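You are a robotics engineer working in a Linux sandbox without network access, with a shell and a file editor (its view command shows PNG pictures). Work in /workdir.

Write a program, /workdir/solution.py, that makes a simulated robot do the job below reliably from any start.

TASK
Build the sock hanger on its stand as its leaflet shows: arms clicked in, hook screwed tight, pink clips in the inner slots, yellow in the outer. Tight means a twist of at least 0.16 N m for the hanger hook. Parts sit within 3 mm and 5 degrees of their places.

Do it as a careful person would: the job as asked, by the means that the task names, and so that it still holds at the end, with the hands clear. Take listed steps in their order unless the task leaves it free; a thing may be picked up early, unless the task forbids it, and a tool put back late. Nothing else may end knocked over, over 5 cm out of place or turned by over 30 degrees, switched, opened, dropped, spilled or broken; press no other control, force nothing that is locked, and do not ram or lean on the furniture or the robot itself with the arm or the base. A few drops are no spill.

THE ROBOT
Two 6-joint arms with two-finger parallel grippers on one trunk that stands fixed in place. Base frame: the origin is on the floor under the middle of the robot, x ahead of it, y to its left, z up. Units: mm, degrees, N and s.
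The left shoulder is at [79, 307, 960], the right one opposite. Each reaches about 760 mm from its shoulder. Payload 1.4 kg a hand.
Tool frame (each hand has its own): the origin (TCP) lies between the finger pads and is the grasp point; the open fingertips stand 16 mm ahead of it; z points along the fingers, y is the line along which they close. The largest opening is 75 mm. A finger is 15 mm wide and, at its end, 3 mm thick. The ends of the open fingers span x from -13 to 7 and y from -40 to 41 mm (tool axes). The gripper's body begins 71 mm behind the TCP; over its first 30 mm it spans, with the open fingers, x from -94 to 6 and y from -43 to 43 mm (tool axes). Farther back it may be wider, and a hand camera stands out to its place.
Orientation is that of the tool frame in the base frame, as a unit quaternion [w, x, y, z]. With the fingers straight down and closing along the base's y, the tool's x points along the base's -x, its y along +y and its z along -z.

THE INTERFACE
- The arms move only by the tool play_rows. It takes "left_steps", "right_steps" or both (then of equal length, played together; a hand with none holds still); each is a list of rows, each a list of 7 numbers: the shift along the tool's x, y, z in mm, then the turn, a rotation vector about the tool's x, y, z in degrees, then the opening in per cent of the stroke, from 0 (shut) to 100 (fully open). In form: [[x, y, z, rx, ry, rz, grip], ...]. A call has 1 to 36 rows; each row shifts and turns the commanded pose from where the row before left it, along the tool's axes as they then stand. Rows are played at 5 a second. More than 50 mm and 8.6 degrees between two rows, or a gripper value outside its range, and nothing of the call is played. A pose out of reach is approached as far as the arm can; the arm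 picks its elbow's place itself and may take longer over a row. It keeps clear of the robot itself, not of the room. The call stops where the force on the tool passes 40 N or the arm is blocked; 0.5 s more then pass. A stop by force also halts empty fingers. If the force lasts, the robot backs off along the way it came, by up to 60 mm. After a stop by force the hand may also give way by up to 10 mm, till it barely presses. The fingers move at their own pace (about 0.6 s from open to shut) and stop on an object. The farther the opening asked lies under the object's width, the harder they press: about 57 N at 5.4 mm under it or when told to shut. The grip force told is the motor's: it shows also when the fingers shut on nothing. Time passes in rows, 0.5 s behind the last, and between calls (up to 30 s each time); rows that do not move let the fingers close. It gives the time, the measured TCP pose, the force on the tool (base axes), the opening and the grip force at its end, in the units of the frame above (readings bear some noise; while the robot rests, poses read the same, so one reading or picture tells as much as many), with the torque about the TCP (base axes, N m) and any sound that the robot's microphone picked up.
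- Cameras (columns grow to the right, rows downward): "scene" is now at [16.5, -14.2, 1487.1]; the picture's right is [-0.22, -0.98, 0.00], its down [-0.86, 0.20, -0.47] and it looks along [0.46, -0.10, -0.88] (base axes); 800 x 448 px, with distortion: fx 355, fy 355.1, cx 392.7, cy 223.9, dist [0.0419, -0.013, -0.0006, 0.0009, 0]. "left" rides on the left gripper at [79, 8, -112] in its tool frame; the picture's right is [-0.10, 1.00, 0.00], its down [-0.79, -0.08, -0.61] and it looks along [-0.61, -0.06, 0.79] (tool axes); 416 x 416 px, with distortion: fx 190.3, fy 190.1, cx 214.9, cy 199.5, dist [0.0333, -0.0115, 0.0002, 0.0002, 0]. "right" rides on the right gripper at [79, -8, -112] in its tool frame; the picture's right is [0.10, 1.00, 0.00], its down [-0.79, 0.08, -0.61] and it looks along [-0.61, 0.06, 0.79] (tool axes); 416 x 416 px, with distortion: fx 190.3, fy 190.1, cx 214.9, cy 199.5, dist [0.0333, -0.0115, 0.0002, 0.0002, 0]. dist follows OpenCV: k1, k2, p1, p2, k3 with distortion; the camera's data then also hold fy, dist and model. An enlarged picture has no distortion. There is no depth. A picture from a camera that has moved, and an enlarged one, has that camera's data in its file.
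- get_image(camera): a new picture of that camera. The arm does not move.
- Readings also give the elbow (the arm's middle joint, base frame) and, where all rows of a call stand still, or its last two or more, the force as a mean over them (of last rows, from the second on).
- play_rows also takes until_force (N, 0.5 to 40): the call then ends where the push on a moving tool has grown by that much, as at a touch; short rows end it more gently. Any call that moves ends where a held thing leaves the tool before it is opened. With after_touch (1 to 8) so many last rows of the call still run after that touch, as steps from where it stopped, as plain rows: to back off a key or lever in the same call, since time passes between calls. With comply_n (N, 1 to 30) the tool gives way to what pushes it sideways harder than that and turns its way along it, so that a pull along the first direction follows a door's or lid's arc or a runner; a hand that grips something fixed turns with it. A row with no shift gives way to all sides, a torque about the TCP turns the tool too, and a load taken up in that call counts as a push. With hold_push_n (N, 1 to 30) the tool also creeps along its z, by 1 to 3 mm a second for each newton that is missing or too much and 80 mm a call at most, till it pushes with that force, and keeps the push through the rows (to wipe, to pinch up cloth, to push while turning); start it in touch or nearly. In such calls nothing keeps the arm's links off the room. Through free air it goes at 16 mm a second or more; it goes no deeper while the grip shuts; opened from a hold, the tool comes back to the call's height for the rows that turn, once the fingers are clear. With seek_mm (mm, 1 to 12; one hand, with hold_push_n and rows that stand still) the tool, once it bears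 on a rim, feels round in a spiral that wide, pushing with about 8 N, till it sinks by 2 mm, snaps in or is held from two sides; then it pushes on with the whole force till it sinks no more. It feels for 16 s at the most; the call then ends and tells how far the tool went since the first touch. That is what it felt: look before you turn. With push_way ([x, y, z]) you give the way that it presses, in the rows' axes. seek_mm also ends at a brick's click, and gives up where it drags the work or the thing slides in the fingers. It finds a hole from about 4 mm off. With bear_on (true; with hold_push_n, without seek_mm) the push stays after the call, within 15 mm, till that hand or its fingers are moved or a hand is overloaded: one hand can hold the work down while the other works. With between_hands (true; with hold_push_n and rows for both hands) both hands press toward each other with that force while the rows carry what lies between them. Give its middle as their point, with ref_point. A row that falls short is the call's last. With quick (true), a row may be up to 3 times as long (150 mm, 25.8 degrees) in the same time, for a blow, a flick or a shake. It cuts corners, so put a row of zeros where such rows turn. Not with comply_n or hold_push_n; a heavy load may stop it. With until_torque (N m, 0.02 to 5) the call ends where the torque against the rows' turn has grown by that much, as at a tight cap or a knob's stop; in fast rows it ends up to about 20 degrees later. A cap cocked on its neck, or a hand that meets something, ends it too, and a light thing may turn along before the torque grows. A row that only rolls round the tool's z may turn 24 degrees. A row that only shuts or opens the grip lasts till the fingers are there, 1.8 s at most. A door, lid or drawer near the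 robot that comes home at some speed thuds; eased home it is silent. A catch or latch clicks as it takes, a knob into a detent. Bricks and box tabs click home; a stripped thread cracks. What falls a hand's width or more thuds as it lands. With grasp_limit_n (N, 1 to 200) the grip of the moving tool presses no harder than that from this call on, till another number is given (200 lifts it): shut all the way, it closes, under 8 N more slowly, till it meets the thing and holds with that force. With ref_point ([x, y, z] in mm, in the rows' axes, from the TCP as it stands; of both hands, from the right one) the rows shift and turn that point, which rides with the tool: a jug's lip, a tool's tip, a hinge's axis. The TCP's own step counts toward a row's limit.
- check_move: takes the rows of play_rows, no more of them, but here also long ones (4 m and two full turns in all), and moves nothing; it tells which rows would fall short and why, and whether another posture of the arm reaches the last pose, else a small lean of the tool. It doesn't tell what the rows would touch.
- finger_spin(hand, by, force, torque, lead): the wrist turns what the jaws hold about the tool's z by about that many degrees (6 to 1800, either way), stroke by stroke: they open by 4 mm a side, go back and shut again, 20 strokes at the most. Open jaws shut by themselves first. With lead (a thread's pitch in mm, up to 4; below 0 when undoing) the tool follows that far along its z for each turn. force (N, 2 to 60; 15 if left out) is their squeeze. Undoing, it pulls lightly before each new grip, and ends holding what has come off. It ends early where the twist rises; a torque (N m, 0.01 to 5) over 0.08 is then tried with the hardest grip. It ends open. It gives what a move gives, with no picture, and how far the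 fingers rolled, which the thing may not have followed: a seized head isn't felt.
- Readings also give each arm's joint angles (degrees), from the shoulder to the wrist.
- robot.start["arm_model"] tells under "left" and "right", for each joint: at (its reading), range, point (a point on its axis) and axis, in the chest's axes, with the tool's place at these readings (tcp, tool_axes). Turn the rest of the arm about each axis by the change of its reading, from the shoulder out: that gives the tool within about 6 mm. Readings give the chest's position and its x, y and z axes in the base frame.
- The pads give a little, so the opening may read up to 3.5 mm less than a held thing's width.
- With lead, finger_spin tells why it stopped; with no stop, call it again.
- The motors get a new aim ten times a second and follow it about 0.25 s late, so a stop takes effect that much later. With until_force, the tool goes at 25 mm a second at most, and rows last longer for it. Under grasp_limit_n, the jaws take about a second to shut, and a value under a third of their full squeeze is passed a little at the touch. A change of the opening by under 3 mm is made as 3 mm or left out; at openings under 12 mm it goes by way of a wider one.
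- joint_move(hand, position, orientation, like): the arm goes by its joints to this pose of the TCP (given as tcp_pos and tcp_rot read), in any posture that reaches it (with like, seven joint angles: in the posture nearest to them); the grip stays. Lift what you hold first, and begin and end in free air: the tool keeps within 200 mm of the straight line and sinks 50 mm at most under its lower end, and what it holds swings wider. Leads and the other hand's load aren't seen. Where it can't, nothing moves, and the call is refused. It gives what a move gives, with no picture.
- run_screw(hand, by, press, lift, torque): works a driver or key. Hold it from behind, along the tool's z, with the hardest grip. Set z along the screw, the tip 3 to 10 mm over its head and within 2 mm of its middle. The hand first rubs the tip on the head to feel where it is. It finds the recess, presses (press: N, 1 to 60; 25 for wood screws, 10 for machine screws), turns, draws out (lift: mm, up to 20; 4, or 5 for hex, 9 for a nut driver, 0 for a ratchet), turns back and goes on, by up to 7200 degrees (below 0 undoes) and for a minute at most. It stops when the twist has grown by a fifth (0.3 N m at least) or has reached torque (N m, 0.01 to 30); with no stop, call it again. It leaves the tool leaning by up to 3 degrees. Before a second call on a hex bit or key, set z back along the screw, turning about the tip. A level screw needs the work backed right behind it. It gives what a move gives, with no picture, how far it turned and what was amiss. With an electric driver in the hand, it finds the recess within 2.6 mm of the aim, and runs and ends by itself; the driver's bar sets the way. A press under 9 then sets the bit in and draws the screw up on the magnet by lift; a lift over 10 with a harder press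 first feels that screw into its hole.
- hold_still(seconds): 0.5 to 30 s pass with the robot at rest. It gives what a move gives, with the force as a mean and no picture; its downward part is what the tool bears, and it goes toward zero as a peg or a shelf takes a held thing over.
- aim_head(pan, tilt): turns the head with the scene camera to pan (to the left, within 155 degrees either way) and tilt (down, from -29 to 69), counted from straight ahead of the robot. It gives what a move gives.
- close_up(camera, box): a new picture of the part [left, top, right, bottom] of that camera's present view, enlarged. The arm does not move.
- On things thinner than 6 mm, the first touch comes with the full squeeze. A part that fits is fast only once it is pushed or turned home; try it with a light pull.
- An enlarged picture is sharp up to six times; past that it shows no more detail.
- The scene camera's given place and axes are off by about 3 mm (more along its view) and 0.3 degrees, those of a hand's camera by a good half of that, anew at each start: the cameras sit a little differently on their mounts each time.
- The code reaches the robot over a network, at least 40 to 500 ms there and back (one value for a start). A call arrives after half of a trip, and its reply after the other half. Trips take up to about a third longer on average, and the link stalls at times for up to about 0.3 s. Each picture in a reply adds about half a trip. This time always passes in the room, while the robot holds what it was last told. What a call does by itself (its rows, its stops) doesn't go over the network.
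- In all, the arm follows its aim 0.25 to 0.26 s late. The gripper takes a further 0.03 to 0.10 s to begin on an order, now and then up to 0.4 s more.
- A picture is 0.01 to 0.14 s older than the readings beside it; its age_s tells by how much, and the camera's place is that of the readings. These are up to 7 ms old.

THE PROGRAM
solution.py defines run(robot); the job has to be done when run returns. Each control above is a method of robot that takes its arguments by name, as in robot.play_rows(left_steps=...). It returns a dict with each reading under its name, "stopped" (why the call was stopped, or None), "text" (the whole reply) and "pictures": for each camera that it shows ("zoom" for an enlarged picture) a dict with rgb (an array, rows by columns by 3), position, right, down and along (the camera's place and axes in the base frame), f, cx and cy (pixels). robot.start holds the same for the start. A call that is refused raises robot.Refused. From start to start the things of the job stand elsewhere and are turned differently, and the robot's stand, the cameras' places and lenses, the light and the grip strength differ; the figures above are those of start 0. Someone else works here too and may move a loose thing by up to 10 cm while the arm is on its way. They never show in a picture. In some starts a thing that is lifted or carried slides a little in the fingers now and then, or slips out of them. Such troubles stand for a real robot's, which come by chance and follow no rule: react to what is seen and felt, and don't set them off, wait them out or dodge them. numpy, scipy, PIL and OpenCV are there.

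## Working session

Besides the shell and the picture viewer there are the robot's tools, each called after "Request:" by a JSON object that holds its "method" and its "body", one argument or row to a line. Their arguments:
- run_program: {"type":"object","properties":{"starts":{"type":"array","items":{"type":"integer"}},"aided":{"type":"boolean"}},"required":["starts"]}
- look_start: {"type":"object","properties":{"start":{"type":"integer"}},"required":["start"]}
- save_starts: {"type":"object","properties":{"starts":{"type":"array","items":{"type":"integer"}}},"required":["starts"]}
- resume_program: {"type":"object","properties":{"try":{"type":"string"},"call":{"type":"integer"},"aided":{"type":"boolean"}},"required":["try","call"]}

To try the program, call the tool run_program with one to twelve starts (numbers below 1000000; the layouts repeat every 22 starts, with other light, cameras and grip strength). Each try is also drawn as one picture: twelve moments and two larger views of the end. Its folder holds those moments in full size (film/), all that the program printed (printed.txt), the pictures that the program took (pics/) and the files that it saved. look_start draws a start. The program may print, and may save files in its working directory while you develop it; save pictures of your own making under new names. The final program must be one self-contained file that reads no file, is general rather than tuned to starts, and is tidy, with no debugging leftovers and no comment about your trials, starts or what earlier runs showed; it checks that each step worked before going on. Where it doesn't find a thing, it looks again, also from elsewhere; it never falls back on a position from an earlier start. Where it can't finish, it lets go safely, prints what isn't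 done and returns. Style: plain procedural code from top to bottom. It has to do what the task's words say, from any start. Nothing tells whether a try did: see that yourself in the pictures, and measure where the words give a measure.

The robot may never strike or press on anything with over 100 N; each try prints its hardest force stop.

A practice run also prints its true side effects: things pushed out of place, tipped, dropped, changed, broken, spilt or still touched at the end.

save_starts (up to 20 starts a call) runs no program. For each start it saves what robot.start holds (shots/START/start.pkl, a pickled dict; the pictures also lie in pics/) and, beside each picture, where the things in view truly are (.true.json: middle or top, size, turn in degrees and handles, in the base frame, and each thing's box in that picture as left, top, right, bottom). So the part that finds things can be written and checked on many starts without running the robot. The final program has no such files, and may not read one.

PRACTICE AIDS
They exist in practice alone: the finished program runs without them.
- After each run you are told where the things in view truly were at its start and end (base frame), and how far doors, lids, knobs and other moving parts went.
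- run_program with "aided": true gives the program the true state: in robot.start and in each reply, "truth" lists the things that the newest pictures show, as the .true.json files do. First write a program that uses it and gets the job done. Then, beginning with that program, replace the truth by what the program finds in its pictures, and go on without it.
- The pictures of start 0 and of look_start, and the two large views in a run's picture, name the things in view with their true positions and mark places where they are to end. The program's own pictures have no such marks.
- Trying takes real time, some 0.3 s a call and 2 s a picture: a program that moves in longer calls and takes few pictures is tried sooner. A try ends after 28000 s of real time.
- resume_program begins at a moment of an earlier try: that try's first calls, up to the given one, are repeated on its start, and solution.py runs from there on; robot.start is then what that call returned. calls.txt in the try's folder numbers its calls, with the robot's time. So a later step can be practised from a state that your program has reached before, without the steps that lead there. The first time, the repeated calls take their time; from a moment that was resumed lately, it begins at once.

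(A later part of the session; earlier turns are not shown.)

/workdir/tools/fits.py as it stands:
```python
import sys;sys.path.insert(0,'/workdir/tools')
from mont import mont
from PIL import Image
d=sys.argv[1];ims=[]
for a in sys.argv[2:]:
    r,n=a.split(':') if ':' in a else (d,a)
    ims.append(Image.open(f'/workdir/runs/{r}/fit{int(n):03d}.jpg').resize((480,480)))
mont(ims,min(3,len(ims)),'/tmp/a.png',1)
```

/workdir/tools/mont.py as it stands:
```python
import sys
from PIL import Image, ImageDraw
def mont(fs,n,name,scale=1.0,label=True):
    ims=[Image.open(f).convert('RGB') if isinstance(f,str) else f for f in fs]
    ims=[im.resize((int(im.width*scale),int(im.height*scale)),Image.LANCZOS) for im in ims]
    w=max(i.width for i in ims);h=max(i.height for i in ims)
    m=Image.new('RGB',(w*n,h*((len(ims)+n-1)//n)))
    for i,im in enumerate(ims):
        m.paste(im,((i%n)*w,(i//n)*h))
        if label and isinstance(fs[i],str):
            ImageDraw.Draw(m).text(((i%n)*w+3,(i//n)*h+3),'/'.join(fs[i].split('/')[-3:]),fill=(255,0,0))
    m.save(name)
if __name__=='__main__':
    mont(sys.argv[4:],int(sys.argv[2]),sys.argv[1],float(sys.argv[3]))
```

```bash
cd /workdir; sed -n 432,441p runs/046_start48/log.txt | cut -c1-170; sed -n 500,525p runs/046_start48/log.txt | cut -c1-170;  sed -n 388,410p runs/046_start51/log.txt | cut -c1-170; sed -n 484,512p runs/046_start51/log.txt | cut -c1-170; python3 tools/fits.py 046_start48 220 221 224 227 235 236 237 238 240
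```

```text
   fit 217 into_slot l 0.69 143 [ 1.55 -0.39  0.1   0.77  1.77 -0.47]
seat [ 1.55 -0.39  0.1   0.77  1.77 -0.47] -0.4 0.69 3.7
--- call 756 real 1410
1240.2 pink hole [ 331. -234.  800.] left -> slot ('pink', 1)   -86 40 [0.1]
   way 7 [864, 911, 910, 911, 892] 1.0
   fit 218 find l 0.77 133 [13.36 -1.76  1.06 -0.79 10.19  0.12]
   fit 219 find l 0.69 113 [12.19  2.72  0.51  0.68  9.41 -0.06]
   fit 220 in_hand l 0.64 236 [-2.12  0.5  -1.26 -0.31  1.19  0.03]
   fit 221 in_hand l 0.78 233 [-5.76  0.31 -0.69 -0.29 31.53  0.14]
   way 144 [860, 940, 936, 976, 1013, 979, 918] 8.0
   TRUE ('p', 1) #841 left 6 [ 41.    3.   -0.9 -26.5   6. ]
   fit 240 in_hand l 0.32 95 [ 0.96  0.01  0.35  0.86  1.98 -0.  ]
   fit 241 in_hand l 0.64 91 [  3.15   0.43   3.03   1.55 -26.94   1.07]
   fit 242 see_slot l 0.86 132 [ 0.19  0.51 -0.15 -0.02 -0.07 -0.06]
   TRUE ('p', 1) #845 left 6 [ 41.    5.    0.3 -14.5   5. ]
   fit 243 see_slot l 0.9 104 [ 0.97 -0.27  0.24 -0.08 -0.15 -0.2 ]
   settle 5 [1.14 0.5  0.24 0.05 0.02 0.02] 10
   TRUE ('p', 1) #853 left 6 [40.   4.   0.8  1.4  6. ]
   TRUE ('p', 3) #853 left 6 [ 0.   0.  -0.5 -1.5  0. ]
   fit 244 see_slot l 0.97 124 [ 0.27  0.14  0.27 -0.03 -0.3   0.47]
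short 1.3 6.2
   fit 245 see_slot l 0.98 95 [-0.3   0.78  0.19  0.01 -0.16 -0.01]
short 1.0 6.6
   fit 246 see_slot l 0.97 93 [-0.16  0.8   0.06  0.   -0.13  0.05]
short 1.0 7.2
   TRUE ('p', 1) #861 left 6 [40.   0.   0.6 -0.6  0. ]
   fit 247 see_slot l 0.95 240 [ 1.69 -1.34  0.59 -0.11 -0.16  0.44]
   fit 248 into_slot l 0.88 64 [-0.25 -0.35  0.06 -0.1   0.04 -0.  ]
seat [-0.25 -0.35  0.06 -0.1   0.04 -0.  ] -0.4 0.88 5.3
   way 6 [886, 911, 915, 917, 916, 915, 913, 910, 908, 907, 946] 0.0
   check ('arm', 5) 0.81 430 [ 0.49  0.34  0.11  0.46 -0.11  0.08]
   check ('arm', 3) 0.87 489 [-0.49  0.14  0.11  0.78  0.14 -0.26]
   check ('arm', 1) 0.91 410 [ 0.29 -0.2   0.03 -0.65  0.03  0.49]
   check ('arm', 0) 0.88 436 [ 0.1  -0.23  0.01 -0.47  0.03  0.26]
   check ('arm', 4) 0.88 486 [-0.13  0.18  0.43  0.67 -0.29  0.27]
   check ('arm', 2) 0.82 473 [-0.12 -0.4   0.01 -0.25  0.24  0.25]
964.7 pink hole [ 428. -120.  798.] left -> slot ('pink', 0)   -7 35 [5.3, 0.0, 0.0, 0.0, 0.0, 0.1]
   way 10 [1009, 931, 919, 926, 929, 927, 921, 911] 1.0
   fit 175 find l 0.84 301 [12.95  0.87  2.3  -0.41 12.52  0.03]
   fit 176 find l 0.81 297 [14.01  0.78 -2.46  0.37 12.97 -0.04]
   fit 177 in_hand l 0.87 328 [ 1.96 -0.57  0.19 -1.81  0.04 -0.03]
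   way 98 [859, 939, 935, 951, 951, 917] 8.0
   fit 178 in_hand l 0.84 327 [ 0.28 -0.17 -0.22  0.27  0.15 -0.05]
   fit 179 see_slot l 0.88 285 [ 2.17 -2.39  1.23  0.2   0.09  0.05]
   fit 180 in_hand l 0.87 167 [-0.45  0.22  0.25 -0.03 -0.08 -0.01]
   fit 181 see_slot l 0.85 170 [ 1.7  -1.56  0.33  0.17 -0.18  1.72]
   fit 182 see_slot l 0.88 294 [ 2.98  0.57  0.55 -0.29 -0.16  1.38]
   fit 183 see_slot l 0.78 269 [ 3.64  0.39  0.   -0.42 -0.35 -1.45]
short -1.7 4.8
   TRUE ('p', 0) #655 left 6 [-1.   0.   0.2  0.4  0. ]
   fit 184 see_slot l 0.85 367 [ 2.78 -0.9   0.14 -0.29 -0.27  0.07]
   fit 185 into_slot l 0.95 242 [-2.82  2.18  3.09  0.25  0.3  -0.35]
seat [-2.82  2.18  3.09  0.25  0.3  -0.35] -2.2 0.95 4.4
--- call 656 real 1283
1013.9 pink slot [620. 119. 822.] left -> slot ('pink', 3) via  -6 50 [0.3, 1.3, 1.0, 0.3, 0.3, 7.5]
   way 6 [864, 899, 894, 894, 899, 873] 5.0
   fit 186 find l 0.82 320 [ 4.13  1.56 -1.15  0.15 -0.25  0.02]
   fit 187 find l 0.8 305 [ 0.64  0.09 -0.78  0.25 -0.06  0.01]
   fit 188 see_slot l 0.84 370 [ 0.13 -1.79  0.23 -0.58  0.04  2.5 ]
1181.6 pink slot [480.  67. 818.] left -> slot ('pink', 0)   -60 45 [0.2, 0.0, 0.0, 0.0, 0.0]
   way 7 [864, 909, 917, 921, 920, 914, 904, 984] 1.0
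   way 8 [1007, 931, 907, 904, 904, 905, 910] 1.0
   fit 226 find l 0.9 285 [-0.84  0.02  1.77 -0.25 -0.12  0.03]
   fit 227 find l 0.83 308 [-0.14 -0.28 -0.52 -0.05  0.07  0.03]
   TRUE ('p', 3) #786 left 6 [ 48.    1.    2.1 -23.7   4. ]
   fit 228 see_slot l 0.43 389 [ 3.07 -0.54  1.03 -0.67 -2.12 -0.44]
   fit 229 see_slot l 0.83 389 [-2.06  1.39  0.06  0.37  0.07  5.16]
out -2.3 4.9
   fit 230 in_hand l 0.61 311 [ 0.35 -1.24  0.21  0.07 -1.39 -0.01]
   fit 231 in_hand l 0.7 312 [  1.    -5.62   2.12 -26.42  -6.18   0.35]
   way 183 [917, 961, 986, 1023, 1020, 1000, 962, 936] 24.0
   fit 232 in_hand l 0.62 311 [-0.03  0.29 -0.11  0.13  0.24 -0.01]
   fit 233 in_hand l 0.67 314 [  0.73  -4.34   2.1  -25.7   -4.47   0.55]
   fit 234 see_slot l 0.92 386 [ 1.63 -1.58  0.44 -1.25 -0.43  0.96]
   TRUE ('p', 0) #798 left 6 [  9.    2.    3.1 -32.6   7. ]
   fit 235 in_hand l 0.75 178 [-0.29  0.51 -0.01 -0.12 -0.1   0.  ]
   fit 236 see_slot l 0.85 370 [ 0.71 -2.17  0.28 -0.69 -0.17  0.69]
   TRUE ('p', 0) #803 left 6 [  9.    2.    1.1 -23.4   5. ]
   fit 237 see_slot l 0.84 366 [ 1.45 -0.6   0.01 -0.85 -0.17  1.42]
   settle 5 [-0.62  1.01 -0.32 -0.   -0.26  0.33] 41
   TRUE ('p', 0) #811 left 6 [9.  2.  1.1 0.  3. ]
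   fit 238 see_slot l 0.88 335 [ 2.14 -1.78  0.67 -0.06 -0.24  0.48]
short -3.4 5.0
   TRUE ('p', 0) #815 left 6 [9.  0.  0.2 0.4 0. ]
   fit 239 see_slot l 0.94 327 [ 0.9  -2.85  0.43 -0.64 -0.29  0.08]
   fit 240 into_slot l 0.59 315 [-0.27  0.83  0.17 -2.93 -0.74  3.23]
seat [-0.27  0.83  0.17 -2.93 -0.74  3.23] 0.8 0.59 3.4
--- call 816 real 1523
```

View /tmp/a.png

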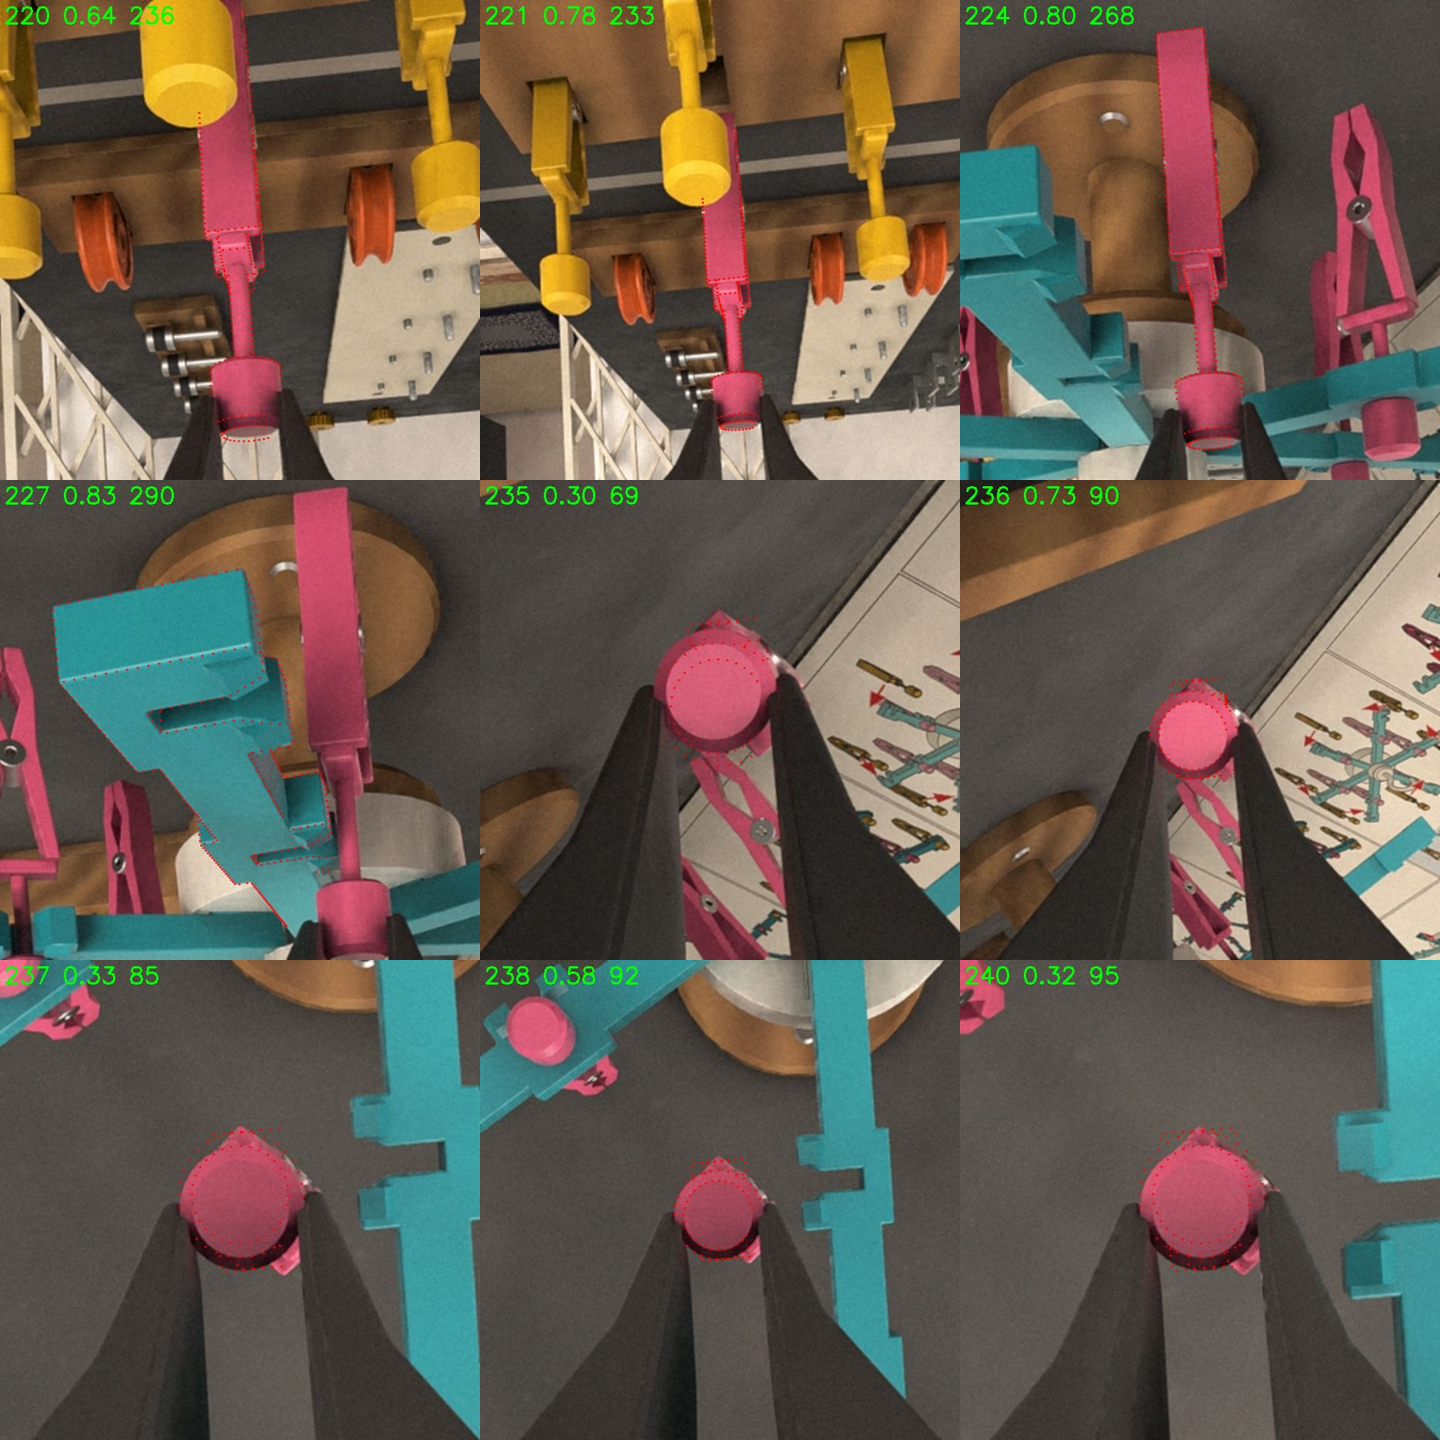

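```bash
cd /workdir; f(){ grep -B$3 -A$4 "$2" runs/046_start$1/log.txt | grep -v -E "check \('arm|lying|leaflet|File|^    " | sed 's/  */ /g' | cut -c1-200; echo ======; }; f 46 "stopped on its way" 6 8; f 49 "sits so in" 14 14; f 53 "Setback" 10 12; f 54 "no way was" 8 14
```

```text
 fit 137 see_slot l 0.84 376 [ 0.19 -2.62 -0.05 -0.06 -0.29 2.02]
out -1.7 0.6
 fit 138 in_hand l 0.64 345 [-0.08 -0.1 1.16 0.26 0.04 0.01]
 fit 139 in_hand l 0.64 345 [ -0.87 -3.32 2.01 -26.04 7.17 0.01]
 way 126 [910, 946, 943, 941, 941, 944] 24.0
 play#636 travel l t 1093.8 [678.41 -41.77 916.54] F [-6.1 1.4 1.2] op 11.4 ['left hand out of reach, approached as far as the arm can: row 25 (row 25: the arm is stretched; short by 10.0 mm and 0.0 d
Setback: the left hand stopped on its way: None
 way 146 [916, 939, 967, 950, 906, 887, 830, 797, 799] 9.0
 arrival 5.8
 way 19 [774, 854, 915, 918, 919, 919, 917, 914, 994] 3.0
======
seat [-0.5 0.67 0.31 2.62 -0.05 0.72] -0.7 0.88 5.3
--- call 992 real 1814
1630.9 yellow hole [ 449. -187. 800.] right -> slot ('yellow', 5) 20 55 [0.2, 0.0, 0.0, 0.0, 2.3]
 way 8 [858, 920, 925, 926, 924, 919, 978] 1.0
 way 10 [1009, 931, 911, 911, 910, 909, 907, 907, 908, 891] 1.0
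 fit 279 find r 0.87 299 [13.24 -0.29 -2.2 0.61 10.91 -0.1 ]
 fit 280 find r 0.83 265 [ 9.83 -3.32 -1.75 2.8 9.39 -0.26]
 fit 281 in_hand r 0.84 326 [ 1.16 0.54 0.04 -0.55 0.81 -0.01]
 way 135 [855, 888, 879, 875, 917, 955, 960, 951] 8.0
 fit 282 in_hand r 0.82 329 [ 0.89 1. -0.2 -0.85 0.75 -0.03]
 fit 283 see_slot r 0.92 370 [ 0.62 1.55 -1.32 0.03 -0.5 0.11]
 settle 5 [ 4.18 -0.37 1.12 -0.19 0.37 0.04] 8
 fit 284 in_hand r 0.81 218 [ 0.29 0.3 0.12 -0.51 0.48 -0.01]
 fit 285 see_slot r 0.87 301 [-0.54 2.19 0.13 -0.13 0.03 -0.19]
Setback: the part sits so in the fingers that its place is out of reach
 way 238 [839, 915, 964, 990, 1021, 983, 947, 930, 915, 878, 841, 850, 792] 22.0
 way 17 [781, 861, 904, 908, 910, 909, 908, 906, 903, 901, 941] 2.0
 check ('hook', 0) 0.9 340 [ 0.29 -0.1 0.6 0.62 0.63 0.02]
 check ('pink', 0) 0.95 237 [ 0.89 -0.56 0.99 0.39 0.15 0.66]
 check ('pink', 5) 0.84 166 [-0.13 -0.77 0.65 -0.19 -0.02 -0.53]
 check ('pink', 1) 0.92 232 [-0.17 -0.53 0.38 0.97 -0.38 -0.49]
 check ('pink', 2) 0.85 215 [-0.17 -1.21 0.35 0.25 -0.91 0.3 ]
 check ('pink', 4) 0.92 275 [ 0.78 -0.87 0.28 0.84 -0.51 0.82]
======
down r t 280.2 [ 557.29 -106.17 828.91] [-0.19 0.25 0.4 0.11 -0.09 -0.01] F [1.2 0.4 1.7] op 10.6 
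 play#168 into_pocket 10 r t 282.5 [ 556.71 -103.93 826.53] F [ 3.8 -2.7 11.1] op 10.6 
peg 0 [20.89 -0.81 -1.61]
 play#169 into_pocket 26 r t 284.7 [ 556.09 -103.01 820.77] F [ -5.1 -10.5 25.5] op 10.6 ['heard: snap']
--- call 173 real 306
290.6 arm table [324. 95. 738.] right -> pocket ('arm', 2) -29 30 [0.0]
 way 16 [860, 893, 894, 892, 831] 2.0
 fit 23 find r 0.79 258 [-0.81 -0.7 -0.69 -0.22 -0.53 0.29]
 fit 24 find r 0.7 237 [-0.38 -0.38 0.21 -0.52 0.1 0.29]
 settle 3 [-1.03 -0.65 -0.32 0.03 0.03 -0.11] 64
Setback: a part slipped out of the right hand
 way 14 [804, 884, 908, 912, 914, 913, 909, 904, 984] 2.0
survey [('arm', [374.0, -248.0, 733.0], 6), ('arm', [463.0, 132.0, 738.0], 0), ('arm', [323.0, 97.0, 737.0], 0), ('arm', [371.0, 107.0, 738.0], 0), ('hook', [668.0, 130.0, 719.0], 1)] 12 built 2 twist
--
 fit 174 find r 0.81 263 [12.73 -0.22 -1.76 -0.06 11.72 -0.03]
 fit 175 in_hand r 0.81 293 [-0.29 0.2 0.11 1.7 1.73 -0.09]
 way 151 [856, 881, 884, 917, 932, 933, 942, 959, 956] 8.0
 fit 176 in_hand r 0.87 289 [ 0.69 -0.61 0.11 0.65 0.85 -0.01]
 fit 177 see_slot r 0.93 163 [ 1.57 -2.32 0.04 0.47 0.27 -0.28]
 settle 5 [-0.6 1.13 -0.89 -0. -0.01 -0.05] 22
 fit 178 in_hand r 0.48 29 [-0.33 0.09 4.06 -0.03 -0.02 0. ]
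 fit 179 in_hand r 0.62 34 [-4.75 3.61 4.08 28.98 35.13 0.01]
 fit 180 see_slot r 0.0 0 [ 2.99 5.73 -7.6 -0. 0. 0. ]
 fit 181 see_slot r 0.0 0 [ 0.37 1.78 -7.81 -0. 0. 6. ]
Setback: the hand's camera does not make out an arm's slot
 way 4227 [831, 909, 989, 996, 981, 997, 946, 924, 909, 876, 845, 816, 789] 1004.0
 way 17 [783, 863, 904, 904, 905, 904, 903, 983] 2.0
 check ('hook', 0) 0.88 388 [ 0.29 -0.24 0.51 1.03 -0.25 0.08]
 check ('pink', 0) 0.9 263 [-1.13 0.42 0.98 0.02 -0.33 0.2 ]
 check ('pink', 5) 0.82 164 [-0.86 -1.28 0.46 -0.02 -0.1 1.59]
 check ('pink', 1) 0.94 248 [ 0.7 -0.56 0.35 0.86 0.1 -0.81]
======
 fit 47 in_hand r 0.74 186 [ 0.16 0.01 -0.39 0.67 -0.36 0.07]
 fit 48 see_hub r 0.83 454 [ 0.58 -0.24 0.13 0.25 0.03 0.14]
 fit 49 see_hub r 0.78 443 [ 0.48 -0.84 0.37 0.09 0.03 0.12]
down r t 611.8 [ 491.29 -115.76 829.3 ] [ 0.06 -0.49 1.07 -0.03 0.02 0.09] F [-3.3 -1.5 3.3] op 10.7 
 play#343 into_pocket 10 r t 614.0 [ 491.89 -116.36 826.87] F [-1.3 1.9 15.9] op 10.7 
peg 0 [22.85 0.88 -1.29]
 play#344 into_pocket 26 r t 616.2 [ 491.43 -116.36 823.49] F [-7.1 0.1 25.9] op 10.7 ['heard: snap']
--- call 347 real 687
Setback: no way was found to bring the next arm part to its place
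 way 6 [892, 915, 918, 919, 938, 933, 992] 0.0
survey [('arm', [652.0, 114.0, 737.0], 1), ('hook', [698.0, -29.0, 740.0], 100)] 12 built 5 twist -4.5
======
```

```bash
cd /workdir; f(){ grep -B$3 -A$4 "$2" runs/046_start$1/log.txt | grep -v -E "check \('arm|lying|leaflet|File|^    " | sed 's/  */ /g' | cut -c1-200; echo ======; }; f 55 "Setback" 14 14; grep -n -i "force" runs/046_start55/log.txt | cut -c1-250
```

```text
 way 7 [862, 909, 921, 928, 928, 921, 907, 962] 1.0
 way 19 [1010, 925, 919, 930, 933, 928, 917, 885, 805] 2.0
 fit 43 find l 0.91 265 [ 6.06 -1.75 7.55 -0.25 -3.96 -2.8 ]
 fit 44 find l 0.79 278 [-0.47 -0.47 -1.47 0.32 -1.22 0.14]
 fit 45 in_hand l 0.81 97 [ 0.8 -0.26 1.66 -0.18 0.26 0.33]
 way 14 [798, 799, 779] 2.0
 fit 46 in_hand l 0.9 100 [ 0.03 0.05 -0.05 -0. -0.45 -0.03]
 fit 47 find l 0.86 382 [-1.65 -0.88 -0.37 0.65 0.13 -0.15]
--- call 285 real 484
512.6 arm table [457. 67. 733.] right -> pocket ('arm', 4) 7 90 45 [1.6, 7.8]
 way 17 [783, 863, 910, 919, 922, 919, 910, 943] 2.0
 way 19 [1012, 922, 917, 914, 914, 917, 900, 862, 782] 2.0
 fit 48 find r 0.83 250 [-0.18 -0.75 -1.11 0.3 -0.64 0.28]
 fit 49 find r 0.76 265 [-0.73 -1.69 0.19 -0.91 0.44 0.13]
Setback: a part slipped out of the right hand
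 way 16 [790, 870, 908, 904, 902, 903, 906, 930, 1010] 2.0
--
 fit 142 see_hub r 0.8 503 [-0.15 0.98 -0.48 -0.24 0.14 -0.22]
 fit 143 see_hook r 0.67 203 [ 0.01 0.05 -0. 0.01 -0.06 -0.66]
stroke 20 20 -116 10.25 -5.4 0.13 None
 fit 144 see_hub r 0.8 495 [-0.65 1.45 0.13 -0.07 0.16 -0.22]
 fit 145 see_hook r 0.66 201 [-0.02 0.01 -0.02 -0.03 -0.06 0.94]
stroke 20 8 -127 10.2 -5.7 0.1 None
 fit 146 see_hub r 0.77 460 [-0.37 0.83 0.09 0.01 0.32 0.18]
 fit 147 see_hook r 0.59 200 [-0.05 0.07 -0.13 -0.01 -0.18 -0.23]
stroke 20 -4 -139 10.08 -5.5 0.07 None
 fit 148 see_hub r 0.75 488 [-0.23 1.3 -0.29 0.12 0.26 0.26]
 fit 149 see_hook r 0.6 201 [ 0.02 0.19 -0.04 -0.02 -0.2 -0.46]
stroke 20 -16 -152 10.01 -5.2 0.1 None
 fit 150 see_hub r 0.77 432 [-0.54 0.2 0.86 -0.05 -0.48 -2.08]
 fit 151 see_hook r 0.36 185 [-0.12 0.07 -1.03 0.09 0.01 -0.22]
Setback: the hook is not seen on the stud
 way 16 [859, 921, 928, 930, 927, 919, 999] 5.0
 arrival 6.7
 check ('hook', 0) 0.91 369 [ -0.12 -0. 1.02 -0.52 -0.4 -11.4 ]
survey [] 12 built 7 twist -3.9
block 50.4 [0. 0. 0.]
--
 fit 178 see_hub r 0.79 473 [-0.78 1.72 0.23 -0.17 0.06 -0.04]
 fit 179 see_hook r 0.59 198 [0.11 0.07 0.27 0.02 0.11 0.49]
stroke 1 9 48 9.35 -5.8 0.09 None
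 fit 180 see_hub r 0.81 445 [-0.78 1.26 -0.14 -0.05 0.34 -0.16]
 fit 181 see_hook r 0.62 197 [ 0.08 0.01 0.11 0.01 0.1 -0.29]
stroke 1 -4 35 9.37 -5.9 0.12 None
 fit 182 see_hub r 0.78 468 [-0.38 2.42 -0.25 0.06 0.24 0.41]
 fit 183 see_hook r 0.58 199 [ 0.01 -0.11 0.06 0.03 0.09 -0.19]
stroke 1 -16 23 9.36 -5.5 0.12 None
 fit 184 see_hub r 0.74 469 [-0.44 1.36 -0.49 -0.05 0.47 -2.04]
 fit 185 see_hook r 0.65 200 [ 0.01 -0.14 0.05 0.14 0.06 0.23]
stroke 1 -20 20 9.38 -7.5 0.16 None
 fit 186 see_hub r 0.78 455 [-0.59 0.65 0.34 -0.07 -0.18 -0.02]
 fit 187 see_hook r 0.39 210 [ 0.11 -0.08 -1.23 0.14 0.18 5.95]
Setback: the hook is not seen on the stud
 way 12 [858, 921, 927, 928, 925, 918, 998] 5.0
 arrival 7.7
 check ('hook', 0) 0.87 357 [ 0.15 -0.05 1.01 0.6 0.27 -1.76]
survey [] 12 built 7 twist -4.5
block 50.4 [0. 0. 0.]
--
--- call 1048 real 1932
1817.0 yellow hole [ 639. -267. 804.] right -> slot ('yellow', 5) 21 55 [1.6, 0.0, 0.0, 0.0, 1.6]
 way 8 [858, 920, 923, 923, 920, 918, 998] 1.0
 way 9 [1009, 935, 916, 916, 915, 915, 875] 1.0
 fit 294 find r 0.76 288 [12.26 3.14 -4.47 -0.58 11.04 0.09]
 fit 295 find r 0.76 285 [11.95 0.94 -1.99 0.67 11.84 -0.05]
 fit 296 in_hand r 0.71 335 [-0.41 -0.14 -0.76 -1.58 0.94 0.05]
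 way 100 [856, 914, 951, 930, 912] 24.0
 fit 297 in_hand r 0.71 336 [ 1.47 1.83 -0.17 -1.28 1.4 0.03]
 fit 298 see_slot r 0.74 365 [-0.53 3.3 -2.09 -0.14 0.12 0.22]
 fit 299 in_hand r 0.59 94 [-0.83 -0.67 -0.44 -0.71 0.22 0. ]
 fit 300 in_hand r 0.68 92 [ -5. -4.81 0.72 -20.3 19.68 0.29]
 fit 301 see_slot r 0.48 194 [ 1.34 0.53 -0.58 -0.5 0.16 0.47]
 fit 302 see_slot r 0.46 229 [ 6.42 -0.32 -1.95 -1.52 0.19 4.31]
Setback: the hand's camera does not make out an arm's slot
 way 188 [838, 861, 919, 957, 933, 913, 895, 856, 841, 827, 769] 23.0
 way 18 [776, 856, 916, 915, 913, 910, 908, 908, 909, 913, 956] 2.0
 check ('hook', 0) 0.87 357 [ 0.35 -0.02 0.99 0.63 -0.14 -0.19]
 check ('pink', 0) 0.92 242 [-1.68 0.25 1.33 -0.32 -0.19 1.55]
 check ('pink', 1) 0.92 247 [-1.75 0.95 1.09 -1.08 0.17 -0.43]
 check ('pink', 5) 0.87 178 [ 1.52 0.44 1.28 -0.01 0.11 2.28]
 check ('pink', 2) 0.8 211 [ 0.25 1.55 0.42 -0.25 0.91 0.07]
 check ('pink', 4) 0.9 263 [ 1.74 0.11 0.43 -1.08 0.44 -0.19]
======
87:   play#175 into_pocket 26 l t 291.0 [627.46 -28.39 822.12]  F [-7.9  5.5  6.8] op 10.7 stopped in row 5 (left hand): the force on the tool passed its limit at 47 N (the readings are from after the stop); the commanded pose is now the measured one
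```

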